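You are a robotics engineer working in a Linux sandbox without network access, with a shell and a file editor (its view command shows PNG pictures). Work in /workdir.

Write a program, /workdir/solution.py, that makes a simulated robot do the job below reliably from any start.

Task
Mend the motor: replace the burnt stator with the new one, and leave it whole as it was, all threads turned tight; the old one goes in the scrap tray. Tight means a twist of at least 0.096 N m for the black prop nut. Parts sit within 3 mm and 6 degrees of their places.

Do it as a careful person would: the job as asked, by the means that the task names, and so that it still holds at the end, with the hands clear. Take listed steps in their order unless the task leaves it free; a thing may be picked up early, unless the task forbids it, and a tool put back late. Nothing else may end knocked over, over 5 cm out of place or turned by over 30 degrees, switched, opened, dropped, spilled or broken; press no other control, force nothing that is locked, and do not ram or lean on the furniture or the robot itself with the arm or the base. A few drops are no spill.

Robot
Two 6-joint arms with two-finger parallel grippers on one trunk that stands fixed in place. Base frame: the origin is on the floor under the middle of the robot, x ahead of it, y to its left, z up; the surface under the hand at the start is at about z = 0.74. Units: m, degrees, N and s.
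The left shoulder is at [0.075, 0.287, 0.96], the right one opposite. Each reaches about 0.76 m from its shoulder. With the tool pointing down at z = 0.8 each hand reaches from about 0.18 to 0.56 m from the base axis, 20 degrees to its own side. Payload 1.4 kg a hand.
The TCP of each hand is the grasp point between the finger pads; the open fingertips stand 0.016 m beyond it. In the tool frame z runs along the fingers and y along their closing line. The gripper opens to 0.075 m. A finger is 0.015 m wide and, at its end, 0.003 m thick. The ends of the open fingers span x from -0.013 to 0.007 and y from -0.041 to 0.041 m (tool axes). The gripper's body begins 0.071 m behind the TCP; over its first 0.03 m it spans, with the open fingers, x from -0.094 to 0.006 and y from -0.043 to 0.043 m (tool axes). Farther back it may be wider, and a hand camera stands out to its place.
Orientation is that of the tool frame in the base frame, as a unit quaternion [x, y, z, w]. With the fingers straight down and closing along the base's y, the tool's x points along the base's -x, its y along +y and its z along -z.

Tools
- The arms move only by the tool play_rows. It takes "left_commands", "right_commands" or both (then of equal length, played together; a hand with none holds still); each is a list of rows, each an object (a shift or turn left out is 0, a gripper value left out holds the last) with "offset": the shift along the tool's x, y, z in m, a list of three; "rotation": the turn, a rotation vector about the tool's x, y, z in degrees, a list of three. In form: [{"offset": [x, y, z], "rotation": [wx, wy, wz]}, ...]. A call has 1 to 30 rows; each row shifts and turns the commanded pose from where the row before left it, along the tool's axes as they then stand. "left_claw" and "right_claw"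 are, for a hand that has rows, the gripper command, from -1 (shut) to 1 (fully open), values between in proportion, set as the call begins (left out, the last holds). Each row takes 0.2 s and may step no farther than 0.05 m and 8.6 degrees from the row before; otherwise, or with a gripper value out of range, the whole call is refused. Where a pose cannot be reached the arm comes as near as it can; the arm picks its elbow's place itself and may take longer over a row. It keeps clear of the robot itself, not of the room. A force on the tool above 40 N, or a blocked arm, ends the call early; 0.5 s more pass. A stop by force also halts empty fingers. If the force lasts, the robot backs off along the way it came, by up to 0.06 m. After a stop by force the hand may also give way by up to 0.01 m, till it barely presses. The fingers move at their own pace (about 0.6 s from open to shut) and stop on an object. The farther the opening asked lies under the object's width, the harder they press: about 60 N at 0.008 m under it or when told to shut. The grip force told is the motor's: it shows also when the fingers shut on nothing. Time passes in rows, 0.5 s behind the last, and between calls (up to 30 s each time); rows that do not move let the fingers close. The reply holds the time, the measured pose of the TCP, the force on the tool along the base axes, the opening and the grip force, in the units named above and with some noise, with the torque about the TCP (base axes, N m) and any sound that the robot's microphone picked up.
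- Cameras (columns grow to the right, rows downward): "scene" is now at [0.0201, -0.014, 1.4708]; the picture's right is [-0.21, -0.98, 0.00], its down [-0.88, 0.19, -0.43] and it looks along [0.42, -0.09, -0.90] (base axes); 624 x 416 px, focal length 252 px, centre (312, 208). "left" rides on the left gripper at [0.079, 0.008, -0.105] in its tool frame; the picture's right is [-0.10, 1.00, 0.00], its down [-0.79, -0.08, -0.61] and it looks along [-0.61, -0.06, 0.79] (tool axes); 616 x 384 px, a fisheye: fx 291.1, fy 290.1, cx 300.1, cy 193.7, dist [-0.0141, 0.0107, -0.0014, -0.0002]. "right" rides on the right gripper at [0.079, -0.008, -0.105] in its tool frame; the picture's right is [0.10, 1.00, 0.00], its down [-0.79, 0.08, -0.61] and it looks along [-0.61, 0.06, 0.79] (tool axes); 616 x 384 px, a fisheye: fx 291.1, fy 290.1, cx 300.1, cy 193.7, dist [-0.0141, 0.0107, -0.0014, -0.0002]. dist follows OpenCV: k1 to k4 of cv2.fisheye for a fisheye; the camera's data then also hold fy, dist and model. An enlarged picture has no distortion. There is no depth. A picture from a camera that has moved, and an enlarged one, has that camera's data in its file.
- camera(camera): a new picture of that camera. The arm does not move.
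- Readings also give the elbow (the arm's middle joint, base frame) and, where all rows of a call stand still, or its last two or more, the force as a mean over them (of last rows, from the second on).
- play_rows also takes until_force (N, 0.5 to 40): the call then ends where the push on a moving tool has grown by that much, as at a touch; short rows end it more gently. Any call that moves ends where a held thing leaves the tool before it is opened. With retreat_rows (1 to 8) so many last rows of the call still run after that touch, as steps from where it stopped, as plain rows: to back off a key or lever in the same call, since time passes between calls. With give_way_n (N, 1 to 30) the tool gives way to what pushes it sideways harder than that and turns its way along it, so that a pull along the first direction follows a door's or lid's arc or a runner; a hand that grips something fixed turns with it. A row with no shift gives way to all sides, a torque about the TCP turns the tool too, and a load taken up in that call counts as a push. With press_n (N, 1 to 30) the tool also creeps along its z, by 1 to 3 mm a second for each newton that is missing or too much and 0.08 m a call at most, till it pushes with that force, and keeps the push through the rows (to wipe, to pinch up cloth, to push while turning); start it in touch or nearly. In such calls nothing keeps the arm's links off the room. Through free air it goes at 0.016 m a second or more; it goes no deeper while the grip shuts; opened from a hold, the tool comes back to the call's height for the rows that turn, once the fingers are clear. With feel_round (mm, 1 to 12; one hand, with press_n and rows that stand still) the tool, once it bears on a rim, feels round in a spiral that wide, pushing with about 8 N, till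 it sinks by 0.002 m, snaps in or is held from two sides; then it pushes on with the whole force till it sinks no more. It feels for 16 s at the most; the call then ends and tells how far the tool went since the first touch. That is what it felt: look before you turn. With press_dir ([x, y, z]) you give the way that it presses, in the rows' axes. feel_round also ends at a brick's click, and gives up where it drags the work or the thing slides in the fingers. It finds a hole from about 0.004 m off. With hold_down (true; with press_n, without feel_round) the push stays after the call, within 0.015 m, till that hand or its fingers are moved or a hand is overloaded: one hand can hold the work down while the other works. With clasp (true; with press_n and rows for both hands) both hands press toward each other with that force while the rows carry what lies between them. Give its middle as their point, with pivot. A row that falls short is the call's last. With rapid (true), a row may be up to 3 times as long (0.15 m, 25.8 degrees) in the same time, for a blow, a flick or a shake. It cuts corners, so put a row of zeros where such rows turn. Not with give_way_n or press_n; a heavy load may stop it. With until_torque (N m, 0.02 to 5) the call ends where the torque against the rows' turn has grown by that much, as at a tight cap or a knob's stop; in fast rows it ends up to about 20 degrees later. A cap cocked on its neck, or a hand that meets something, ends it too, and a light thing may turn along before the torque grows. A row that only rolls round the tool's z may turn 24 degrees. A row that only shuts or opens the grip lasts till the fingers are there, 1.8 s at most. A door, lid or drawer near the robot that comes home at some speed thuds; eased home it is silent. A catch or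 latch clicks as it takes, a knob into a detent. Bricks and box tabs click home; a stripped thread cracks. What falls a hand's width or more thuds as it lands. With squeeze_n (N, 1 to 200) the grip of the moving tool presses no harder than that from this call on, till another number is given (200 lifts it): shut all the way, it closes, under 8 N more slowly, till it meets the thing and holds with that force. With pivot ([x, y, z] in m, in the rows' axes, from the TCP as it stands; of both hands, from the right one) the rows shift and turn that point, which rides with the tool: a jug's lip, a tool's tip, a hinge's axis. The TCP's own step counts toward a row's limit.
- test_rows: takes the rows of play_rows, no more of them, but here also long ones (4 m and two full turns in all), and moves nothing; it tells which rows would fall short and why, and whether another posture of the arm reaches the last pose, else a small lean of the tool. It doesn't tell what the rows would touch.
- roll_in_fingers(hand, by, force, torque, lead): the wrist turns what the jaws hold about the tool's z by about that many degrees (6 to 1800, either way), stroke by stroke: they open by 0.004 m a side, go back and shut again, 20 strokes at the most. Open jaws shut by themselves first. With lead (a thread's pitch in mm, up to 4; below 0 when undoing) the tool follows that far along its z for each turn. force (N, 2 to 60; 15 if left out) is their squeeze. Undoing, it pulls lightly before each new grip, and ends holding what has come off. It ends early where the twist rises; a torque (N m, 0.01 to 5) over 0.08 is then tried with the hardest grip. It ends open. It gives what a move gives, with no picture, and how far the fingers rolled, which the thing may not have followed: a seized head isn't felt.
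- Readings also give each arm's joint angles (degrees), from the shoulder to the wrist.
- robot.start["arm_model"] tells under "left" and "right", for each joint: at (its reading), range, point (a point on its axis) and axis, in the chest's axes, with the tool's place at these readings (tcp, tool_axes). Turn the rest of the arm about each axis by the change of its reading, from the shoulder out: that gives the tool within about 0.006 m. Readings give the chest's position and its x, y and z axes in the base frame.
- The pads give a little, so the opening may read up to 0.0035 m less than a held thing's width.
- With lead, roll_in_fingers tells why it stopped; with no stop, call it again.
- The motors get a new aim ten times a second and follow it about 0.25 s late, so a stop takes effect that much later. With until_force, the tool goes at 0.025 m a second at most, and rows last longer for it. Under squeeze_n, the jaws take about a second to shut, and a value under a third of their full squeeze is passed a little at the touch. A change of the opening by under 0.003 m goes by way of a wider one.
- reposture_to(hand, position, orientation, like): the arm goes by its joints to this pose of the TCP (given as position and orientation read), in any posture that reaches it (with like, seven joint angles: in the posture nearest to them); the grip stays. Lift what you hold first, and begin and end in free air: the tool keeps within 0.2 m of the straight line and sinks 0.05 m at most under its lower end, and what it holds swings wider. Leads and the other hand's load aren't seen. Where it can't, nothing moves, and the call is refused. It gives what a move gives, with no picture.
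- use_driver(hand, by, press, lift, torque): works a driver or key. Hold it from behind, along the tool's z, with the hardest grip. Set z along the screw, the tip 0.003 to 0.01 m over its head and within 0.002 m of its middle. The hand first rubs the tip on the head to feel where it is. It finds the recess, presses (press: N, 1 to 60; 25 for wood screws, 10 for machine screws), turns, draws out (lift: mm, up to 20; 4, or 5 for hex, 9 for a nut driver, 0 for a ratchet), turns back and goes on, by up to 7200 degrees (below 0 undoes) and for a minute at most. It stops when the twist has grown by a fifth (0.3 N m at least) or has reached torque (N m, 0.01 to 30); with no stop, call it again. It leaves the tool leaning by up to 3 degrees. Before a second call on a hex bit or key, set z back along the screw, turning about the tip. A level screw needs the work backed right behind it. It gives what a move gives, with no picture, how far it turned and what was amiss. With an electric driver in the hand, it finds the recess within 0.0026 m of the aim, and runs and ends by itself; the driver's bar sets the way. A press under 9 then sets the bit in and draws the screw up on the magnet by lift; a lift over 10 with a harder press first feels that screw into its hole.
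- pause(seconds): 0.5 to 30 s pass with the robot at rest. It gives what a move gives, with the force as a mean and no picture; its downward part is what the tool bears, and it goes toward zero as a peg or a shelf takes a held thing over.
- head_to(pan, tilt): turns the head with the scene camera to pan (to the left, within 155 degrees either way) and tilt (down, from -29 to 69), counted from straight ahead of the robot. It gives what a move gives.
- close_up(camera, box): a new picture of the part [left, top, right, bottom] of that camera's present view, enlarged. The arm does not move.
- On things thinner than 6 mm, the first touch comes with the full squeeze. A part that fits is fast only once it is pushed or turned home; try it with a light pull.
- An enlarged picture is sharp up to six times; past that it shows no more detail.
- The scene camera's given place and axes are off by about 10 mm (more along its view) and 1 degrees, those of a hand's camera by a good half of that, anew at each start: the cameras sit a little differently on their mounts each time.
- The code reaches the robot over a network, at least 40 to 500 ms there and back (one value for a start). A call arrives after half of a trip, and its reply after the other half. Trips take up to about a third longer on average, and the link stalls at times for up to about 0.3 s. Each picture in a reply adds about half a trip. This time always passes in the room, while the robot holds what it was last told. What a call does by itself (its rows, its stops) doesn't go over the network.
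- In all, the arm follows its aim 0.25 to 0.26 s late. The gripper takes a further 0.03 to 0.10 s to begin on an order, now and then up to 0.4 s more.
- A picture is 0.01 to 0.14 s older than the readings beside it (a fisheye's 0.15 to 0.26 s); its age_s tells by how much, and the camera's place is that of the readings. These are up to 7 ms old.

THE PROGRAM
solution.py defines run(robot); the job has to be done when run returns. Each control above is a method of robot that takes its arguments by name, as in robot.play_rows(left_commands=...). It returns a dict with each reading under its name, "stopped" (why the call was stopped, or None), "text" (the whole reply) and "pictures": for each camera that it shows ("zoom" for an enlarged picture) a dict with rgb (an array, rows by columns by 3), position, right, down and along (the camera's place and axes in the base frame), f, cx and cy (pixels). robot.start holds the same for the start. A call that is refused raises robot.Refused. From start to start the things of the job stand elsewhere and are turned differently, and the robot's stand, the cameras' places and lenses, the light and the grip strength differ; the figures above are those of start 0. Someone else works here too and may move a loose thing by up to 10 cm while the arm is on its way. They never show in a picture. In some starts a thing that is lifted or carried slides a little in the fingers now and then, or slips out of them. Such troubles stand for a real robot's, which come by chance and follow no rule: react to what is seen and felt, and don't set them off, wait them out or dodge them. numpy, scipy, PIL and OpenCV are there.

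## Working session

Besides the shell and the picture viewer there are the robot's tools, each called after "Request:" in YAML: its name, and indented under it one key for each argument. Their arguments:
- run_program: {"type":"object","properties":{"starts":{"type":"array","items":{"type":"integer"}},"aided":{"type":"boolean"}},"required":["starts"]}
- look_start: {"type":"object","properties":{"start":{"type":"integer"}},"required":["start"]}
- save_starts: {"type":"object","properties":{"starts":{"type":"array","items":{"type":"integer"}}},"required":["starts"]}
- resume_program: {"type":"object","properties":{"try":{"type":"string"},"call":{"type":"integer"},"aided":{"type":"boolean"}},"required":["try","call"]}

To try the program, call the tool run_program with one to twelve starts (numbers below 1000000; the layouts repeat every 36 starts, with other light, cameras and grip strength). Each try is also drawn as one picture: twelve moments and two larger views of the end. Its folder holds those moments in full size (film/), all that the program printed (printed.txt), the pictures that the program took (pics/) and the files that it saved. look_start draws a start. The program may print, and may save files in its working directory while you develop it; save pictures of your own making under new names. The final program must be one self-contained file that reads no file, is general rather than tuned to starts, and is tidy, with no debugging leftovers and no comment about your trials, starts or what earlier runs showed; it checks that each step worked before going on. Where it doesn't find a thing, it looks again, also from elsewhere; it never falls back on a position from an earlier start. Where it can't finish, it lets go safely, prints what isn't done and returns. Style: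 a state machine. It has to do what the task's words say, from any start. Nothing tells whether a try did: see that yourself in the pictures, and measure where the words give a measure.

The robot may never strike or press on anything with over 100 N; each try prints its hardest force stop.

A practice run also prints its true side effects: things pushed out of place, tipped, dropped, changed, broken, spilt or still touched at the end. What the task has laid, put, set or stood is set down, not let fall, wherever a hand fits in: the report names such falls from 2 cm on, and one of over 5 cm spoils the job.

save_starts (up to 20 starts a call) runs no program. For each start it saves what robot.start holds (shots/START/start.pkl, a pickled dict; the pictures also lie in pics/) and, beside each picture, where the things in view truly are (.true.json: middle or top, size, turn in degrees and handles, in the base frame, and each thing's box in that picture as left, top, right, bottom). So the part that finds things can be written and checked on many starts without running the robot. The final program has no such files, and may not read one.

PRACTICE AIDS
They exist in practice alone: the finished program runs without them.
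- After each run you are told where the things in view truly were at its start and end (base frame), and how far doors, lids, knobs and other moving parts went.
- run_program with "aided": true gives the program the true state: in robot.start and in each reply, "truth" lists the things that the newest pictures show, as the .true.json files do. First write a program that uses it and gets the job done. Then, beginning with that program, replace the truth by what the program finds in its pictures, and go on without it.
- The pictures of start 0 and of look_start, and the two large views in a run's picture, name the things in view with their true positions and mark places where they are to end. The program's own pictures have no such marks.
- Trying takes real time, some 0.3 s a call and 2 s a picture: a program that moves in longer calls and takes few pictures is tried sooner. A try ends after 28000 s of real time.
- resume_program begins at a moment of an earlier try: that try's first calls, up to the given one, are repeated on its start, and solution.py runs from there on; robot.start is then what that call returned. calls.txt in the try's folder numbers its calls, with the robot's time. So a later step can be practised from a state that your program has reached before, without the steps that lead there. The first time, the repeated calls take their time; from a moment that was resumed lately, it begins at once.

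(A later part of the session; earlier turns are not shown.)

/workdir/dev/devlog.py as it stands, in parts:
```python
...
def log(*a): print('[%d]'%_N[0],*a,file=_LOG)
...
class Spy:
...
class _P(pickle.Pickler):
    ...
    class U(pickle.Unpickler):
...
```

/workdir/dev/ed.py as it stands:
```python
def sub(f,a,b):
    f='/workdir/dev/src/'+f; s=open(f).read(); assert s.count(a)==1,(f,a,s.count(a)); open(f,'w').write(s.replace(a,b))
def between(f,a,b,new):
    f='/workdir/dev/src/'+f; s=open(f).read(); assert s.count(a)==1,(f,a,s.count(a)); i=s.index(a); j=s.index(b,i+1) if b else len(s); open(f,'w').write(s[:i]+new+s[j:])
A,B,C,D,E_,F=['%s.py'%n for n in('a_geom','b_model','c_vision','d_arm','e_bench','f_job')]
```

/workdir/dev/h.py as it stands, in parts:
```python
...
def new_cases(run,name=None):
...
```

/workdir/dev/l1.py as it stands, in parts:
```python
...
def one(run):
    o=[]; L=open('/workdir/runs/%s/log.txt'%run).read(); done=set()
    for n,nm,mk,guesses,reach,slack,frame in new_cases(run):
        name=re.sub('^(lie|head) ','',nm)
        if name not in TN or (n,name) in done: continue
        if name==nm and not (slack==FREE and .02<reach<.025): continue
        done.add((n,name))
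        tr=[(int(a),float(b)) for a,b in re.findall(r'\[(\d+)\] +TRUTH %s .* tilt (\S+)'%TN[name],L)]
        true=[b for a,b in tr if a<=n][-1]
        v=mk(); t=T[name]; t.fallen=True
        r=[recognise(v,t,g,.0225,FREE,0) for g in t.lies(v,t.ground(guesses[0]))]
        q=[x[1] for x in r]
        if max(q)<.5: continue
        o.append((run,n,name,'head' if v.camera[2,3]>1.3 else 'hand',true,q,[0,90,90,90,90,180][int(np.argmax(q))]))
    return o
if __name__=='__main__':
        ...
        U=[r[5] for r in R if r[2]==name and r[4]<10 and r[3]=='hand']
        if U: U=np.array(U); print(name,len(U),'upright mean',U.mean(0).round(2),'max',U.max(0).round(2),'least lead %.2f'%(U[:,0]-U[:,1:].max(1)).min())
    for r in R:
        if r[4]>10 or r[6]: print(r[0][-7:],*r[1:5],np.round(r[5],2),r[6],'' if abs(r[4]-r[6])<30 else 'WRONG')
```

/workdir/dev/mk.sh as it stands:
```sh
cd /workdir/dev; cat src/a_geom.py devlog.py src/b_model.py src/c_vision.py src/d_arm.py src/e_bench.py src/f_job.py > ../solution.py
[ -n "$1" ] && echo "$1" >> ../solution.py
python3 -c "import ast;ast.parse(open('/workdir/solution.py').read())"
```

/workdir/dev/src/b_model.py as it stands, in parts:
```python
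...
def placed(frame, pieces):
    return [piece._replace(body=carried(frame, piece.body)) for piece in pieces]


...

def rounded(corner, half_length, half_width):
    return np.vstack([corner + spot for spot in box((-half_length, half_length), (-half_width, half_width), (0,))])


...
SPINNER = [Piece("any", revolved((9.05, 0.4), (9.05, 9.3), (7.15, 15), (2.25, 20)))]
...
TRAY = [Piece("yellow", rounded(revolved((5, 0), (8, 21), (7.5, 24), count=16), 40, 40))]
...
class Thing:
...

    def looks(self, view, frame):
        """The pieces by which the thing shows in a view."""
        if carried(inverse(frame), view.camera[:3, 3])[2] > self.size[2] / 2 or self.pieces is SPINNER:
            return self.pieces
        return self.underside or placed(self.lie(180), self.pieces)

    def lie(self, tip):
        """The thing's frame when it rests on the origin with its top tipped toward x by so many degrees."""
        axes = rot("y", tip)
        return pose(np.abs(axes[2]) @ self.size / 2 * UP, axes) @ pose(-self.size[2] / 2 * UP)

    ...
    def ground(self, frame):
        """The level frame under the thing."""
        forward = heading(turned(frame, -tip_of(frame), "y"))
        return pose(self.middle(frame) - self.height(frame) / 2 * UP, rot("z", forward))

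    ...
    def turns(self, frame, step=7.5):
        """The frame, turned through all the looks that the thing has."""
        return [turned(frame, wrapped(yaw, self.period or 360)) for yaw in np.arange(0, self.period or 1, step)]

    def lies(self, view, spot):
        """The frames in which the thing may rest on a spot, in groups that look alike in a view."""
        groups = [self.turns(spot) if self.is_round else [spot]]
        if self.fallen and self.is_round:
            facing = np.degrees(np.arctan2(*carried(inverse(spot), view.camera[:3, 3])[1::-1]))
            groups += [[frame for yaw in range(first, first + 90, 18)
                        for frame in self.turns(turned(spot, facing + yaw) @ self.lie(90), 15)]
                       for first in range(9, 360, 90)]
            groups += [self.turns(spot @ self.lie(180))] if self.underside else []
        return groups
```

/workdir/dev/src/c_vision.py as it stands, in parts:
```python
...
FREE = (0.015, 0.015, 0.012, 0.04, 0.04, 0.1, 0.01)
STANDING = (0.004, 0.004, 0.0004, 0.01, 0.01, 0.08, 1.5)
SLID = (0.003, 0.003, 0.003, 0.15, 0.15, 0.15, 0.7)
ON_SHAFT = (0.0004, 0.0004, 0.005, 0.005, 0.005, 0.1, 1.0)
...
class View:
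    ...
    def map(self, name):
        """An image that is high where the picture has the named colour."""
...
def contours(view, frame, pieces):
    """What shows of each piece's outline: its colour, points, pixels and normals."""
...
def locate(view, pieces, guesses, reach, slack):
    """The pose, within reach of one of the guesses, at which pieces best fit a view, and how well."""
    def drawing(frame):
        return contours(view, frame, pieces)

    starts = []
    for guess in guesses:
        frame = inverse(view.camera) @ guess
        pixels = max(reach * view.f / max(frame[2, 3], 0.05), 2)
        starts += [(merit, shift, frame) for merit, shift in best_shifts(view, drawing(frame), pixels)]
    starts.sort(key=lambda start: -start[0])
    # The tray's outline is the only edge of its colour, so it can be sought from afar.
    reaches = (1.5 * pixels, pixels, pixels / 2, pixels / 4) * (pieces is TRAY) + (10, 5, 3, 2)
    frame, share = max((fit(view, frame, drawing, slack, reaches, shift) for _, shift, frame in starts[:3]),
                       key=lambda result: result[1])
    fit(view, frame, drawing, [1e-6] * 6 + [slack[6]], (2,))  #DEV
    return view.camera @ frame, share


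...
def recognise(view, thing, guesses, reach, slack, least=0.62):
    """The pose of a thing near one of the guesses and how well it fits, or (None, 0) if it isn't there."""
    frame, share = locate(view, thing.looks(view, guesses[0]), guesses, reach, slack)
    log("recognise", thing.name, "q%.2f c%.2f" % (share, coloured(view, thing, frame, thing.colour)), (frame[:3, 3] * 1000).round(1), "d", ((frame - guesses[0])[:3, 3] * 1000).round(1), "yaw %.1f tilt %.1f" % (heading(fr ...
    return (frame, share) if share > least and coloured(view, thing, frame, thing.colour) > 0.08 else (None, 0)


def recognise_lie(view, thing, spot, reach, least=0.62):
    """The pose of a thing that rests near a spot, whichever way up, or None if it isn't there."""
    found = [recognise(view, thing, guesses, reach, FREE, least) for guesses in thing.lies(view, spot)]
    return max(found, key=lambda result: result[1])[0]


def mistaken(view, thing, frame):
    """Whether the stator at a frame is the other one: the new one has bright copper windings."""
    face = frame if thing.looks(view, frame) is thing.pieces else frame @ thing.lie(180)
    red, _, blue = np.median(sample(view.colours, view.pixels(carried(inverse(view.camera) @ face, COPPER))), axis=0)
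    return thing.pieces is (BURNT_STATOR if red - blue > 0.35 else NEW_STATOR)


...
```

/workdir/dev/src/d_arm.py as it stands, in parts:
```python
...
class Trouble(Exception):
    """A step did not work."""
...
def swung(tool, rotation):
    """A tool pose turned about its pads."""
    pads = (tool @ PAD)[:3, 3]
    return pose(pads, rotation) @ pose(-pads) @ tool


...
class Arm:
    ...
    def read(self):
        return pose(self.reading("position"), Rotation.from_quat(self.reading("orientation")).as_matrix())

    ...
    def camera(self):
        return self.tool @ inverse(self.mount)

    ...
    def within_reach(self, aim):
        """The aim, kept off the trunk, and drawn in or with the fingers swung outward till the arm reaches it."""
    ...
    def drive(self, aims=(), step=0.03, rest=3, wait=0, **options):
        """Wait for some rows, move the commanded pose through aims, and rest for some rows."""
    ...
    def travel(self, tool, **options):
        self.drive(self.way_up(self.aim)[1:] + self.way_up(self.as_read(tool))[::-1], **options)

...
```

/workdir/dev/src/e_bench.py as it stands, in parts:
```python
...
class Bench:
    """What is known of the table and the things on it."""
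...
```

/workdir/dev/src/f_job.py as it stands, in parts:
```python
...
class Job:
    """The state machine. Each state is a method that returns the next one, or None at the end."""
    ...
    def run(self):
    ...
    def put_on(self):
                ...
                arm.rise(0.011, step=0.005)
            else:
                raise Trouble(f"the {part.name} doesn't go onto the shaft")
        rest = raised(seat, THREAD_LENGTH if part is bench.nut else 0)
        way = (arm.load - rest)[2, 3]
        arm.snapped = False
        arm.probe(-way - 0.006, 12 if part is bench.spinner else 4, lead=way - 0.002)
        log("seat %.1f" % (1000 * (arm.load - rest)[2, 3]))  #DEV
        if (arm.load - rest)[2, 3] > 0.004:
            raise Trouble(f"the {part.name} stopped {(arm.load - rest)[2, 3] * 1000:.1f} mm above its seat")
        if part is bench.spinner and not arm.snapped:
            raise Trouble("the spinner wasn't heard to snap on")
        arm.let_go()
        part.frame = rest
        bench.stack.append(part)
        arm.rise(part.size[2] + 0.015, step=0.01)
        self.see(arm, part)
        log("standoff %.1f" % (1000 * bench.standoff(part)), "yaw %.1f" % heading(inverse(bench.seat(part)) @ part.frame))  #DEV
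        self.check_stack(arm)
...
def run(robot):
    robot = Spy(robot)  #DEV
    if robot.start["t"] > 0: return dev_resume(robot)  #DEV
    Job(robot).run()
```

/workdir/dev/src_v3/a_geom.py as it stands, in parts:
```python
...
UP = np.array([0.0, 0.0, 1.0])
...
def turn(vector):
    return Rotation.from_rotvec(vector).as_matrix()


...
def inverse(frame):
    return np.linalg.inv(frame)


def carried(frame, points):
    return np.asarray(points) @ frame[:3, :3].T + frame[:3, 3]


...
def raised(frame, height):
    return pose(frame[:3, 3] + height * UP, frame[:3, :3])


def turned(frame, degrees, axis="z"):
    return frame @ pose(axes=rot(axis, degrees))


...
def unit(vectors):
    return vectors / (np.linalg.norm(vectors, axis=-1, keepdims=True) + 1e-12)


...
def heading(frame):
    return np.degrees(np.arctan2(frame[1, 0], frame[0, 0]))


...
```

```bash
cd /workdir/dev; python3 - <<'E'
from ed import *
between(B,'    def looks(','    def lie(','''    def looks(self, view, frame):
        """The pieces by which the thing shows in a view; from the side, its flat faces don't."""
        above = unit(carried(inverse(frame), view.camera[:3, 3]) - self.size[2] / 2 * UP)[2]
        upper = above > 0 or self.pieces is SPINNER
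        pieces = self.pieces if upper else self.underside or placed(self.lie(180), self.pieces)
        return [piece for piece in pieces if abs(above) > 0.3 or np.ptp(piece.body[:, 2]) > 1e-4]

''')
between(B,'''            facing = np''','''            groups += [self.turns(spot @''','''            groups += [self.turns(turned(spot, yaw) @ self.lie(90), 15) for yaw in range(0, 360, 20)]
''')
sub(B,'''    def lies(self, view, spot):
        """The frames in which the thing may rest on a spot, in groups that look alike in a view."""''','''    def lies(self, spot):
        """For each way in which the thing may rest on a spot, its frames there."""''')
between(C,'    found = [recognise(view, thing, guesses','def mistaken(','''    best, most = None, 0
    for guesses in thing.lies(spot):
        frame, share = recognise(view, thing, guesses, reach, FREE, least)
        if frame is not None:
            drawn = contours(view, inverse(view.camera) @ frame, thing.looks(view, guesses[0]))
            explained = (share - 0.6 * min(least / 0.62, 1)) * sum(len(points) for _, points, _, _ in drawn)
            if explained > most:
                best, most = frame, explained
    return best


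''')
E
sh mk.sh; python3 - <<'E'
s=open('/workdir/dev/l1.py').read()
a=s.index("        r=[recognise"); b=s.index("    return o")
s=s[:a]+'''        g0=t.ground(guesses[0]); G=t.lies(g0); r=[recognise(v,t,g,.0225,FREE,0) for g in G]
        N=[sum(len(p[1]) for p in contours(v,inverse(v.camera)@x[0],t.looks(v,g[0]))) if x[1] else 99 for x,g in zip(r,G)]
        e=np.array([(x[1]-.6)*k for x,k in zip(r,N)]); s=1+e[1:19].argmax(); s2=1+(s-1+9)%18; s2=max([1+(s2-1+d)%18 for d in(-1,0,1)],key=lambda i:e[i]); I=[0,s,s2]+[19]*(len(r)>19)
        q=[r[i][1] for i in I]
        if max(q)<.5: continue
        o.append((run,n,name,'head' if v.camera[2,3]>1.3 else 'hand',true,q,[0,90,90,180][int(np.argmax(e[I]))],e[I],round(heading(t.ground(r[s][0]))) if r[s][1] else 0))
'''+s[b:]
s=s.replace("'least lead %.2f'%(U[:,0]-U[:,1:].max(1)).min())","'least lead %.2f'%min(r[7][0]-r[7][1:].max() for r in R if r[2]==name and r[4]<10 and r[3]=='hand'))").replace("r[6],'' if","r[7].round(),r[6],r[8],'' if").replace("if r[4]>10 or r[6]:","if (r[4]>10 or r[6]) and (r[2],r[4])!=('collar',180):")
open('/workdir/dev/l1.py','w').write(s)
E
time ./py l1.py '030*' 028_start52 '032_start2[01]'
```

```text
prop nut 14 upright mean [0.92 0.44 0.36 0.53] max [0.99 0.6  0.54 0.73] least lead 17.73
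bell 11 upright mean [0.9  0.26 0.23 0.72] max [0.92 0.36 0.29 0.86] least lead 41.83
collar 11 upright mean [0.98 0.53 0.49] max [1.   0.69 0.63] least lead 35.20
spinner 18 upright mean [1.   0.59 0.51] max [1.   0.74 0.57] least lead 20.06
new stator 9 upright mean [0.91 0.49 0.47] max [0.93 0.61 0.61] least lead 134.55
burnt stator 3 upright mean [0.93 0.5  0.48] max [0.95 0.58 0.56] least lead 181.30
start40 292 prop nut hand 90.0 [0.38 0.88 0.64 0.32] [-25.  30.   5. -46.] 90 -90 
start40 294 prop nut hand 90.0 [0.33 0.67 0.67 0.39] [-39.  13.  10. -46.] 90 -90 
start40 296 prop nut hand 90.0 [0.26 0.89 0.57 0.34] [-49.  29.  -3. -58.] 90 -90 
start40 298 prop nut hand 90.0 [0.47 0.89 0.5  0.27] [-19.  44. -19. -77.] 90 -91 
start40 300 prop nut head 90.0 [0.86 0.97 0.96 0.85] [13. 14.  9. 13.] 90 -111 
start40 302 prop nut hand 90.0 [0.4  0.75 0.74 0.35] [-19.  14.  13. -38.] 90 -91 
start40 309 prop nut hand 90.0 [0.34 0.69 0.64 0.34] [-38.  16.   7. -58.] 90 -91 
start40 311 prop nut hand 90.0 [0.25 0.87 0.55 0.29] [-51.  27.  -5. -69.] 90 -90 
start40 313 prop nut hand 90.0 [0.43 0.9  0.49 0.28] [-24.  45. -22. -76.] 90 -91 
start40 315 prop nut head 90.0 [0.86 0.95 0.84 0.88] [13. 13.  9. 15.] 180 -111 WRONG
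start40 345 new stator hand 90.0 [0.23 0.67 0.67] [-138.   33.   31.] 90 -91 
start40 347 new stator hand 90.0 [0.24 0.69 0.69] [-160.   39.   38.] 90 -92 
start40 349 new stator hand 90.0 [0.32 0.81 0.81] [-142.  114.  111.] 90 89 
start40 353 new stator hand 90.0 [0.22 0.6  0.58] [-139.   -1.   -9.] 90 89 
start40 358 new stator hand 90.0 [0.33 0.82 0.81] [-139.  113.  113.] 90 -91 
start40 395 bell head 180.0 [0.61 0.79 0.4  0.38] [  1.   6.  -9. -16.] 90 -90 WRONG
start40 415 bell head 180.0 [0.56 0.74 0.61 0.38] [ -6.   4.   1. -16.] 90 -90 WRONG
start40 444 collar hand 90.0 [0.36 0.84 0.84] [-23.  17.  17.] 90 105 
start40 447 collar hand 90.0 [0.39 0.91 0.88] [-20.  20.  18.] 90 -77 
start40 449 collar hand 90.0 [0.33 0.99 0.99] [-26.  26.  26.] 90 104 
start40 451 collar hand 90.0 [0.59 0.83 0.82] [-1. 23. 22.] 90 -76 
start40 453 collar head 90.0 [0.73 0.83 0.79] [6. 6. 5.] 0 85 WRONG
start40 455 collar hand 90.0 [0.47 0.82 0.82] [-12.  23.  23.] 90 104 
start40 547 spinner head 0.0 [0.   0.71 0.  ] [-59.   3. -59.] 90 36 WRONG
start40 584 spinner head 0.0 [0.   0.75 0.  ] [-59.   4. -59.] 90 55 WRONG
start83 267 prop nut hand 90.0 [0.33 0.9  0.79 0.35] [-35.  32.  20. -46.] 90 151 
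start83 269 prop nut hand 90.0 [0.39 0.76 0.62 0.42] [-31.  30.   3. -42.] 90 152 
start83 271 prop nut head 90.0 [0.82 0.86 0.8  0.8 ] [11. 15. 11. 10.] 90 -9 
start52 462 prop nut hand 180.0 [0.9  0.38 0.34 0.87] [ 49. -25. -33.  71.] 180 -65 
real	2m20.348s
user	3m58.116s
sys	0m0.680s
```

```bash
cd /workdir/dev; python3 - <<'E'
from ed import *
between(B,'    def looks(','    def lie(','''    def looks(self, view, frame):
        """The pieces by which the thing shows in a view."""
        eye, middle = carried(inverse(frame), view.camera[:3, 3]), self.size[2] / 2 * UP
        upper = eye[2] > middle[2] or self.pieces is SPINNER
        pieces = self.pieces if upper else self.underside or placed(self.lie(180), self.pieces)
        return [piece for piece in pieces if not turned_away(piece.body - middle, eye - middle)]

''')
sub(B,'''def rounded(''','''def turned_away(body, eye):
    """Whether a body is a flat face, looking away from the origin, that is seen from behind or nearly edge on."""
    sizes, axes = np.linalg.eigh(np.cov(body.T))
    return sizes[0] < 1e-12 and np.sign(axes[:, 0] @ body[0]) * axes[:, 0] @ unit(eye - body.mean(axis=0)) < 0.2


def rounded(''')
sub(C,"(pieces is TRAY)",'(pieces[0].colour == "yellow")')
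sub(C,"best, most = None, 0","best, most = None, -np.inf")
sub(C,"(share - 0.6 * min(least / 0.62, 1))","(share - 0.6)")
sub(C,"frame if thing.looks(view, frame) is thing.pieces else","frame if carried(inverse(frame), view.camera[:3, 3])[2] > 0 else")
E
sh mk.sh; cat > d4.py <<'E'
"""regression: present models against what the runs logged"""
from h import *
from multiprocessing import Pool
cv2.setNumThreads(1)
T={t.name:t for t in Bench().things}
def one(run):
    o=[]; L=open('/workdir/runs/%s/log.txt'%run).read(); Q=iter(re.findall(r'\] recognise .*? q(\S+)',L))
    for n,nm,mk,guesses,reach,slack,frame in new_cases(run):
        if nm not in T: continue
        q0=float(next(Q))
        if q0<.5 or reach>.025: continue
        kind={FREE:'free',STANDING:'stand',ON_SHAFT:'shaft',SLID:'slid'}[slack]; v=mk()
        if v.camera[2,3]>1.3: kind='head'
        if kind=='stand' and reach==.005: kind='grip'
        f,q=locate(v,T[nm].looks(v,guesses[0]),guesses,reach,slack)
        o.append((run[4:],n,nm,kind,q0,q,np.linalg.norm((f-frame)[:2,3])*1000))
    return o
if __name__=='__main__':
    R=sum(Pool(2).map(one,[os.path.basename(d) for a in sys.argv[1:] for d in sorted(glob.glob('/workdir/runs/'+a))]),[])
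    for nm in T:
        print(nm,end=': ')
        for kind in('head','free','stand','grip','shaft'):
            A=np.array([r[4:] for r in R if r[2:4]==(nm,kind)])
            if len(A): print(kind,'%.2f>%.2f'%tuple(A.mean(0)[:2]),'min %.2f>%.2f'%tuple(A.min(0)[:2]),'d%.1f'%A[:,2].max(),end=' | ')
        print()
E
./py d4.py '032*'; ./py l1.py '030_start40' 030_start85 | grep -E "stator|nut"; grep -h -A40 "STATE put_on prop nut" ../runs/0{27,28,32}*/log.txt -A70 | grep -E "\] seat" | awk '{printf "%s ",$3}'
```

```text
motor stand: head 0.83>0.83 min 0.66>0.66 d0.0 | 
scrap tray: head 1.00>1.00 min 0.98>0.98 d0.0 | free 0.90>0.90 min 0.80>0.80 d0.0 | 
spinner: free 1.00>1.00 min 1.00>1.00 d0.0 | stand 0.92>0.92 min 0.83>0.83 d0.0 | grip 0.86>0.86 min 0.56>0.56 d0.0 | shaft 0.98>0.98 min 0.85>0.85 d0.0 | 
new stator: head 0.91>0.92 min 0.82>0.82 d2.9 | free 0.79>0.92 min 0.59>0.87 d7.4 | stand 0.85>0.88 min 0.75>0.84 d0.2 | grip 0.86>0.86 min 0.70>0.82 d0.8 | shaft 0.90>0.95 min 0.86>0.92 d0.1 | 
collar: head 1.00>1.00 min 1.00>1.00 d0.0 | free 0.98>0.98 min 0.95>0.95 d0.0 | stand 0.97>0.97 min 0.89>0.89 d0.0 | grip 0.99>0.99 min 0.91>0.91 d0.0 | shaft 0.95>0.95 min 0.88>0.88 d0.0 | 
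propeller: head 0.96>0.96 min 0.96>0.96 d0.0 | free 0.95>0.95 min 0.88>0.88 d0.0 | stand 0.92>0.92 min 0.83>0.83 d0.0 | grip 0.87>0.87 min 0.77>0.77 d0.0 | shaft 0.95>0.95 min 0.86>0.86 d0.0 | 
bell: free 0.89>0.89 min 0.83>0.83 d0.0 | stand 0.92>0.92 min 0.89>0.89 d0.0 | grip 0.88>0.88 min 0.74>0.74 d0.0 | shaft 0.88>0.88 min 0.81>0.81 d0.0 | 
burnt stator: head 0.85>0.85 min 0.71>0.73 d2.0 | free 0.89>0.90 min 0.81>0.80 d0.2 | stand 0.86>0.90 min 0.74>0.81 d0.3 | grip 0.87>0.88 min 0.80>0.82 d0.2 | shaft 0.88>0.91 min 0.79>0.83 d0.1 | 
prop nut: head 0.90>0.90 min 0.65>0.65 d0.0 | free 0.92>0.92 min 0.82>0.82 d0.0 | stand 0.88>0.88 min 0.81>0.81 d0.0 | grip 0.88>0.88 min 0.69>0.69 d0.0 | shaft 0.91>0.91 min 0.75>0.75 d0.0 | 
prop nut 6 upright mean [0.86 0.38 0.3  0.47] max [0.89 0.51 0.41 0.51] least lead 49.01
new stator 2 upright mean [0.92 0.36 0.39] max [0.93 0.36 0.45] least lead 232.49
start40 292 prop nut hand 90.0 [0.38 0.88 0.64 0.32] [-25.  30.   5. -46.] 90 -90 
start40 294 prop nut hand 90.0 [0.33 0.67 0.67 0.39] [-39.  13.  10. -46.] 90 -90 
start40 296 prop nut hand 90.0 [0.26 0.89 0.57 0.34] [-49.  29.  -3. -58.] 90 -90 
start40 298 prop nut hand 90.0 [0.47 0.89 0.5  0.27] [-19.  44. -19. -77.] 90 -91 
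start40 300 prop nut head 90.0 [0.86 0.97 0.96 0.85] [13. 14.  9. 13.] 90 -111 
start40 302 prop nut hand 90.0 [0.4  0.75 0.74 0.35] [-19.  14.  13. -38.] 90 -91 
start40 309 prop nut hand 90.0 [0.34 0.69 0.64 0.34] [-38.  16.   7. -58.] 90 -91 
start40 311 prop nut hand 90.0 [0.25 0.87 0.55 0.29] [-51.  27.  -5. -69.] 90 -90 
start40 313 prop nut hand 90.0 [0.43 0.9  0.49 0.28] [-24.  45. -22. -76.] 90 -91 
start40 315 prop nut head 90.0 [0.86 0.95 0.84 0.88] [13. 13.  9. 15.] 180 -111 WRONG
start40 345 new stator hand 90.0 [0.23 0.85 0.85] [-138.   63.   62.] 90 -91 
start40 347 new stator hand 90.0 [0.27 0.86 0.84] [-134.   78.   74.] 90 -92 
start40 349 new stator hand 90.0 [0.36 0.86 0.85] [-115.  125.  122.] 90 88 
start40 353 new stator hand 90.0 [0.22 0.75 0.75] [-139.   34.   33.] 90 89 
start40 358 new stator hand 90.0 [0.37 0.86 0.85] [-112.  119.  115.] 90 89 
start85 303 new stator hand 90.0 [0.24 0.77 0.73] [-139.   46.   33.] 90 -59 
0.3 -0.8 0.2 -0.1 0.7 -0.8 -0.3 -0.4 -1.1 -0.6 -7.7 -0.5 -0.7 -1.0 -1.0 -0.7 0.1 0.1 -1.8 -1.2 -0.8 
```

```bash
cd /workdir/dev; python3 - <<'E'
from ed import *
sub(F,'''        if (arm.load - rest)[2, 3] > 0.004:
            raise Trouble(f"the {part.name} stopped {(arm.load - rest)[2, 3] * 1000:.1f} mm above its seat")
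''','''        short = (arm.load - rest)[2, 3]
        if short > 0.004:
            raise Trouble(f"the {part.name} stopped {short * 1000:.1f} mm above its seat")
        if part is bench.nut and short < -0.0045:
            part.fallen = True
            raise Trouble("the nut slid past the start of its thread, and may be upside down")
''')
E
cat > x6.py <<'E'
DEV_TROUBLES=26
MOST_TROUBLES=25
class XJob(Job):
    dropped=()
    def lay_down(self):
        _,arm,t,_,goal=self.move; b=self.bench
        k=int(abs(b.stand.frame[0,3])*1e5)%3
        if t in [(b.spinner,b.bell),(b.nut,b.collar),(b.spinner,b.nut,b.bell)][k] and t not in self.dropped:
            self.dropped+=(t,)
            arm.travel(raised(goal,0.07)@arm.hold)
            arm.drive([arm.within_reach(swung(arm.aim,turn(arm.aim[:3,1]*-0.75)))])
            arm.drive(rest=1,opening=t.width+.01); arm.drive(rest=4,opening=0)
        return Job.lay_down(self)
def run(robot):
    XJob(Spy(robot)).run()
def dev_keep(job,state): pass
E
sh mk.sh "$(cat x6.py)"
```

```text
(no output)
```

Request:
run_program:
  starts: [29,30,31,32,34,35]
  aided: true

```text
start 29: the program ran to its end; ended at 1454 s after 711 calls; force stops 0; side effects: none; picture: runs/034_start29/film.png
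truly, at the start (base frame, m): motor test stand middle [0.377, 0.022, 0.798], turned -157.0 degrees; stator middle [0.22, -0.09, 0.748], turned -84.0 degrees; motor bell middle [0.377, 0.022, 0.805], turned -157.0 degrees; long propeller middle [0.377, 0.022, 0.821], turned -67.0 degrees; orange collar middle [0.377, 0.022, 0.83], turned -157.0 degrees; black prop nut middle [0.377, 0.022, 0.841], turned -157.0 degrees; red spinner middle [0.377, 0.022, 0.858], turned -157.0 degrees; burnt stator middle [0.377, 0.022, 0.794], turned -157.0 degrees; scrap top [0.518, 0.125, 0.744], turned -135.0 degrees; scrap tray middle [0.518, 0.125, 0.752], turned -135.0 degrees; motor leaflet middle [0.645, -0.21, 0.873], turned -114.0 degrees
truly, at the end (base frame, m): motor test stand middle [0.377, 0.022, 0.798], turned -157.0 degrees; stator middle [0.377, 0.022, 0.794], turned 143.0 degrees; motor bell middle [0.378, 0.022, 0.805], turned -156.0 degrees; long propeller middle [0.377, 0.022, 0.821], turned -66.0 degrees; orange collar middle [0.377, 0.022, 0.83], turned -156.0 degrees; black prop nut middle [0.377, 0.022, 0.841], turned -169.0 degrees; red spinner middle [0.377, 0.022, 0.858], turned -162.0 degrees; burnt stator middle [0.519, 0.127, 0.752], turned -165.0 degrees; scrap top [0.518, 0.125, 0.744], turned -135.0 degrees; silver motor arm middle [0.261, -0.478, 0.76], turned -45.0 degrees; red motor arm middle [0.304, -0.434, 0.76], turned -45.0 degrees; silver motor arm middle [0.217, -0.522, 0.76], turned -45.0 degrees; red motor arm middle [0.173, -0.566, 0.76], turned -45.0 degrees; blue flight controller middle [0.403, -0.542, 0.744], turned -135.0 degrees; green canopy middle [0.354, -0.605, 0.75], turned -135.0 degrees; green power board middle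 [0.294, -0.665, 0.748], turned -135.0 degrees
lay_down: the spinner is no longer in the fingers
lay_down: the bell is no longer in the fingers
The motor is mended, and the burnt stator lies in the scrap tray.

start 30: the program ran to its end; ended at 1195 s after 679 calls; force stops 0; side effects: none; picture: runs/034_start30/film.png
truly, at the start (base frame, m): motor test stand middle [0.393, -0.142, 0.798], turned -164.0 degrees; stator middle [0.224, -0.145, 0.748], turned -124.0 degrees; motor bell middle [0.393, -0.142, 0.805], turned -164.0 degrees; long propeller middle [0.393, -0.142, 0.821], turned -74.0 degrees; orange collar middle [0.393, -0.142, 0.83], turned -164.0 degrees; black prop nut middle [0.393, -0.142, 0.841], turned -164.0 degrees; red spinner middle [0.393, -0.142, 0.858], turned -164.0 degrees; burnt stator middle [0.393, -0.142, 0.794], turned -164.0 degrees; scrap top [0.483, 0.019, 0.744], turned -135.0 degrees; motor leaflet middle [0.505, -0.409, 0.873], turned -120.0 degrees; scrap tray middle [0.483, 0.019, 0.752], turned -135.0 degrees; red motor arm middle [0.269, -0.54, 0.76], turned -45.0 degrees; silver motor arm middle [0.225, -0.584, 0.76], turned -45.0 degrees
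truly, at the end (base frame, m): motor test stand middle [0.393, -0.142, 0.798], turned -164.0 degrees; stator middle [0.393, -0.142, 0.794], turned -14.0 degrees; motor bell middle [0.393, -0.142, 0.805], turned -163.0 degrees; long propeller middle [0.393, -0.142, 0.821], turned -74.0 degrees; orange collar middle [0.393, -0.143, 0.83], turned -164.0 degrees; black prop nut middle [0.393, -0.142, 0.841], turned -89.0 degrees; red spinner middle [0.393, -0.142, 0.858], turned -159.0 degrees; burnt stator middle [0.484, 0.016, 0.752], turned -136.0 degrees; scrap top [0.483, 0.019, 0.744], turned -135.0 degrees; red motor arm middle [0.269, -0.54, 0.76], turned -45.0 degrees; silver motor arm middle [0.225, -0.584, 0.76], turned -45.0 degrees; motor leaflet middle [0.505, -0.409, 0.873], turned -120.0 degrees; silver motor arm middle [0.181, -0.628, 0.76], turned -45.0 degrees; blue flight controller middle [0.368, -0.648, 0.744], turned -135.0 degrees; red motor arm middle [0.137, -0.672, 0.76], turned -45.0 degrees; green canopy middle [0.318, -0.711, 0.75], turned -135.0 degrees
lay_down: the spinner is no longer in the fingers
lay_down: the bell is no longer in the fingers
put_on: the spinner wasn't heard to snap on
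The motor is mended, and the burnt stator lies in the scrap tray.

start 31: the program ran to its end; ended at 1346 s after 718 calls; force stops 0; side effects: none; picture: runs/034_start31/film.png
truly, at the start (base frame, m): motor test stand middle [0.384, -0.109, 0.798], turned -139.0 degrees; stator middle [0.256, -0.047, 0.748], turned 43.0 degrees; motor bell middle [0.384, -0.109, 0.805], turned -139.0 degrees; long propeller middle [0.384, -0.109, 0.821], turned -49.0 degrees; orange collar middle [0.384, -0.109, 0.83], turned -139.0 degrees; black prop nut middle [0.384, -0.109, 0.841], turned -139.0 degrees; red spinner middle [0.384, -0.109, 0.858], turned -139.0 degrees; burnt stator middle [0.384, -0.109, 0.794], turned -139.0 degrees; scrap top [0.518, 0.125, 0.744], turned -135.0 degrees; motor leaflet middle [0.561, -0.251, 0.873], turned -121.0 degrees; scrap tray middle [0.518, 0.125, 0.752], turned -135.0 degrees; red motor arm middle [0.304, -0.434, 0.76], turned -45.0 degrees; silver motor arm middle [0.261, -0.478, 0.76], turned -45.0 degrees
truly, at the end (base frame, m): motor test stand middle [0.384, -0.109, 0.798], turned -140.0 degrees; stator middle [0.384, -0.109, 0.794], turned 100.0 degrees; motor bell middle [0.384, -0.109, 0.805], turned -140.0 degrees; long propeller middle [0.384, -0.109, 0.821], turned -50.0 degrees; orange collar middle [0.384, -0.109, 0.83], turned -140.0 degrees; black prop nut middle [0.384, -0.109, 0.841], turned -86.0 degrees; red spinner middle [0.384, -0.109, 0.858], turned -145.0 degrees; burnt stator middle [0.515, 0.129, 0.752], turned -45.0 degrees; scrap top [0.518, 0.125, 0.744], turned -135.0 degrees; silver motor arm middle [0.261, -0.478, 0.76], turned -45.0 degrees; red motor arm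 middle [0.304, -0.434, 0.76], turned -45.0 degrees; silver motor arm middle [0.217, -0.522, 0.76], turned -45.0 degrees; red motor arm middle [0.173, -0.566, 0.76], turned -45.0 degrees; blue flight controller middle [0.403, -0.542, 0.744], turned -135.0 degrees; green canopy middle [0.354, -0.605, 0.75], turned -135.0 degrees; green power board middle [0.294, -0.665, 0.748], turned -135.0 degrees
lay_down: the spinner is no longer in the fingers
lay_down: the bell is no longer in the fingers
pick_up: the new stator doesn't show where it was
The motor is mended, and the burnt stator lies in the scrap tray.

start 32: the program ran to its end; ended at 1640 s after 753 calls; force stops 0; side effects: none; picture: runs/034_start32/film.png
truly, at the start (base frame, m): motor test stand middle [0.487, -0.088, 0.798], turned -157.0 degrees; stator middle [0.408, -0.204, 0.748], turned 41.0 degrees; motor bell middle [0.487, -0.088, 0.805], turned -157.0 degrees; long propeller middle [0.487, -0.088, 0.821], turned -67.0 degrees; orange collar middle [0.487, -0.088, 0.83], turned -157.0 degrees; black prop nut middle [0.487, -0.088, 0.841], turned -157.0 degrees; red spinner middle [0.487, -0.088, 0.858], turned -157.0 degrees; scrap top [0.554, 0.09, 0.744], turned -135.0 degrees; motor leaflet middle [0.598, -0.252, 0.873], turned -132.0 degrees; scrap tray middle [0.554, 0.09, 0.752], turned -135.0 degrees; red motor arm middle [0.34, -0.47, 0.76], turned -45.0 degrees; silver motor arm middle [0.296, -0.514, 0.76], turned -45.0 degrees
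truly, at the end (base frame, m): motor test stand middle [0.487, -0.088, 0.798], turned -157.0 degrees; stator middle [0.487, -0.089, 0.794], turned 113.0 degrees; motor bell middle [0.487, -0.088, 0.805], turned -157.0 degrees; long propeller middle [0.487, -0.089, 0.821], turned -66.0 degrees; orange collar middle [0.487, -0.089, 0.83], turned -156.0 degrees; black prop nut middle [0.487, -0.088, 0.841], turned 32.0 degrees; red spinner middle [0.487, -0.088, 0.858], turned -150.0 degrees; burnt stator middle [0.551, 0.087, 0.752], turned -61.0 degrees; scrap top [0.554, 0.09, 0.744], turned -135.0 degrees; silver motor arm middle [0.296, -0.514, 0.76], turned -45.0 degrees; red motor arm middle [0.34, -0.47, 0.76], turned -45.0 degrees; silver motor arm middle [0.252, -0.557, 0.76], turned -45.0 degrees; red motor arm middle [0.208, -0.601, 0.76], turned -45.0 degrees; blue flight controller middle [0.439, -0.577, 0.744], turned -135.0 degrees; green canopy middle [0.389, -0.641, 0.75], turned -135.0 degrees; green power board middle [0.329, -0.701, 0.748], turned -135.0 degrees
lay_down: the spinner is no longer in the fingers
lay_down: the prop nut is no longer in the fingers
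lay_down: the bell is no longer in the fingers
pick_up: the prop nut doesn't lie the way it seemed to
The motor is mended, and the burnt stator lies in the scrap tray.

start 34: the program ran to its end; ended at 1425 s after 751 calls; force stops 0; side effects: none; picture: runs/034_start34/film.png
truly, at the start (base frame, m): motor test stand middle [0.449, -0.199, 0.798], turned -79.0 degrees; stator middle [0.434, -0.032, 0.748], turned -23.0 degrees; motor bell middle [0.449, -0.199, 0.805], turned -79.0 degrees; long propeller middle [0.449, -0.199, 0.821], turned 11.0 degrees; orange collar middle [0.449, -0.199, 0.83], turned -79.0 degrees; black prop nut middle [0.449, -0.199, 0.841], turned -79.0 degrees; red spinner middle [0.449, -0.199, 0.858], turned -79.0 degrees; burnt stator middle [0.449, -0.199, 0.794], turned -79.0 degrees; scrap top [0.589, 0.055, 0.744], turned -135.0 degrees; red motor arm middle [0.375, -0.505, 0.76], turned -45.0 degrees; silver motor arm middle [0.331, -0.549, 0.76], turned -45.0 degrees; silver motor arm middle [0.287, -0.593, 0.76], turned -45.0 degrees; red motor arm middle [0.244, -0.637, 0.76], turned -45.0 degrees
truly, at the end (base frame, m): motor test stand middle [0.451, -0.199, 0.798], turned -77.0 degrees; stator middle [0.451, -0.199, 0.794], turned -108.0 degrees; motor bell middle [0.451, -0.199, 0.805], turned -78.0 degrees; long propeller middle [0.451, -0.199, 0.821], turned 12.0 degrees; orange collar middle [0.451, -0.2, 0.83], turned -78.0 degrees; black prop nut middle [0.451, -0.199, 0.841], turned 1.0 degrees; red spinner middle [0.451, -0.199, 0.858], turned -82.0 degrees; burnt stator middle [0.587, 0.047, 0.752], turned -45.0 degrees; scrap top [0.589, 0.055, 0.744], turned -135.0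 degrees; red motor arm middle [0.375, -0.505, 0.76], turned -45.0 degrees; silver motor arm middle [0.331, -0.549, 0.76], turned -45.0 degrees; silver motor arm middle [0.287, -0.593, 0.76], turned -45.0 degrees; red motor arm middle [0.244, -0.637, 0.76], turned -45.0 degrees; blue flight controller middle [0.474, -0.612, 0.744], turned -135.0 degrees; green canopy middle [0.424, -0.676, 0.75], turned -135.0 degrees
lay_down: the spinner is no longer in the fingers
lay_down: the bell is no longer in the fingers
lay_down: the burnt stator is no longer in the fingers
pick_up: the burnt stator doesn't show where it was
The motor is mended, and the burnt stator lies in the scrap tray.

start 35: the program ran to its end; ended at 993 s after 571 calls; force stops 0; side effects: none; picture: runs/034_start35/film.png
truly, at the start (base frame, m): motor test stand middle [0.403, -0.187, 0.798], turned -162.0 degrees; stator middle [0.356, 0.016, 0.748], turned -52.0 degrees; motor bell middle [0.403, -0.187, 0.805], turned -162.0 degrees; long propeller middle [0.403, -0.187, 0.821], turned -72.0 degrees; orange collar middle [0.403, -0.187, 0.83], turned -162.0 degrees; black prop nut middle [0.403, -0.187, 0.841], turned -162.0 degrees; red spinner middle [0.403, -0.187, 0.858], turned -162.0 degrees; burnt stator middle [0.403, -0.187, 0.794], turned -162.0 degrees; scrap top [0.483, 0.019, 0.744], turned -135.0 degrees; motor leaflet middle [0.616, -0.32, 0.873], turned -122.0 degrees; red motor arm middle [0.269, -0.54, 0.76], turned -45.0 degrees; scrap tray middle [0.483, 0.019, 0.752], turned -135.0 degrees; silver motor arm middle [0.225, -0.584, 0.76], turned -45.0 degrees
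truly, at the end (base frame, m): motor test stand middle [0.403, -0.187, 0.798], turned -162.0 degrees; stator middle [0.403, -0.187, 0.794], turned -13.0 degrees; motor bell middle [0.201, -0.345, 0.751], turned -173.0 degrees; long propeller middle [0.279, -0.212, 0.745], turned -11.0 degrees; orange collar middle [0.406, -0.071, 0.745], turned 36.0 degrees; black prop nut middle [0.311, -0.061, 0.746], turned -83.0 degrees; red spinner middle [0.334, -0.306, 0.75], turned 178.0 degrees; burnt stator middle [0.481, 0.019, 0.752], turned -136.0 degrees; scrap top [0.483, 0.019, 0.744], turned -135.0 degrees; red motor arm middle [0.269, -0.54, 0.76], turned -45.0 degrees; silver motor arm middle [0.225, -0.584, 0.76], turned -45.0 degrees; silver motor arm middle [0.181, -0.628, 0.76], turned -45.0 degrees; blue flight controller middle [0.368, -0.648, 0.744], turned -135.0 degrees; red motor arm middle [0.137, -0.672, 0.76], turned -45.0 degrees; green canopy middle [0.318, -0.711, 0.75], turned -135.0 degrees; motor leaflet middle [0.616, -0.32, 0.873], turned -122.0 degrees
lay_down: the prop nut is no longer in the fingers
lay_down: the collar is no longer in the fingers
pick_up: the bell doesn't show where it was
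pick_up: the bell doesn't show where it was
pick_up: the bell doesn't show where it was
pick_up: the bell doesn't show where it was
pick_up: the bell doesn't show where it was
pick_up: the bell doesn't show where it was
pick_up: the bell doesn't show where it was
pick_up: the bell doesn't show where it was
pick_up: the bell doesn't show where it was
pick_up: the bell doesn't show where it was
pick_up: the bell doesn't show where it was
pick_up: the bell doesn't show where it was
pick_up: the bell doesn't show where it was
pick_up: the bell doesn't show where it was
pick_up: the bell doesn't show where it was
pick_up: the bell doesn't show where it was
pick_up: the bell doesn't show where it was
pick_up: the bell doesn't show where it was
pick_up: the bell doesn't show where it was
pick_up: the bell doesn't show where it was
pick_up: the bell doesn't show where it was
pick_up: the bell doesn't show where it was
pick_up: the bell doesn't show where it was
Not done: the bell is not on the motor.
Not done: the propeller is not on the motor.
Not done: the collar is not on the motor.
Not done: the prop nut is not on the motor.
Not done: the spinner is not on the motor.
The job was given up before its last check was passed.
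```

```bash
cd /workdir/dev && sh final.sh && wc -l /workdir/solution.py && ls runs 2>/dev/null | tail -5; ls /workdir; ls /workdir/runs | tail -12; cat sm.sh; cat mk.sh; cat final.sh
```

```text
359:                "any": lambda: np.log(self.colours + 0.1) @ (1.2 * np.eye(3) - 0.2),
 1666  9924 82638 ../solution.py
1666 /workdir/solution.py
dev
pics
runs
shots
solution.py
start0
032_start26
032_start27
032_start39
032_start40
032_start42
033_start53
034_start29
034_start30
034_start31
034_start32
034_start34
034_start35
# brief summary of a run's log
for r in "$@"; do echo "== $r"; grep -E "MOVE|TROUBLE|MISS|SLID|twists|standoff|floor|seat " /workdir/runs/$r/log.txt | sed -E 's/ goal .*//; s/ cost / c/; s/ lean / L/; s/ yaws //; s/stopped in row.*passed its limit/force/; s/\(the readings.*//' | awk '/MOVE|TROUBLE/{printf "\n%s;",$0;next}{$1="";printf "%s;",$0}'; echo; done
cd /workdir/dev; cat src/a_geom.py devlog.py src/b_model.py src/c_vision.py src/d_arm.py src/e_bench.py src/f_job.py > ../solution.py
[ -n "$1" ] && echo "$1" >> ../solution.py
python3 -c "import ast;ast.parse(open('/workdir/solution.py').read())"
cd /workdir/dev; cat src/a_geom.py src/b_model.py src/c_vision.py src/d_arm.py src/e_bench.py src/f_job.py | grep -v '#DEV' > ../solution.py
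python3 -c "import ast;ast.parse(open('/workdir/solution.py').read())"
grep -nE '\blog\(|dev_|show\(|dump\(|DEV|Spy|pickle|open\(' ../solution.py
wc ../solution.py
```

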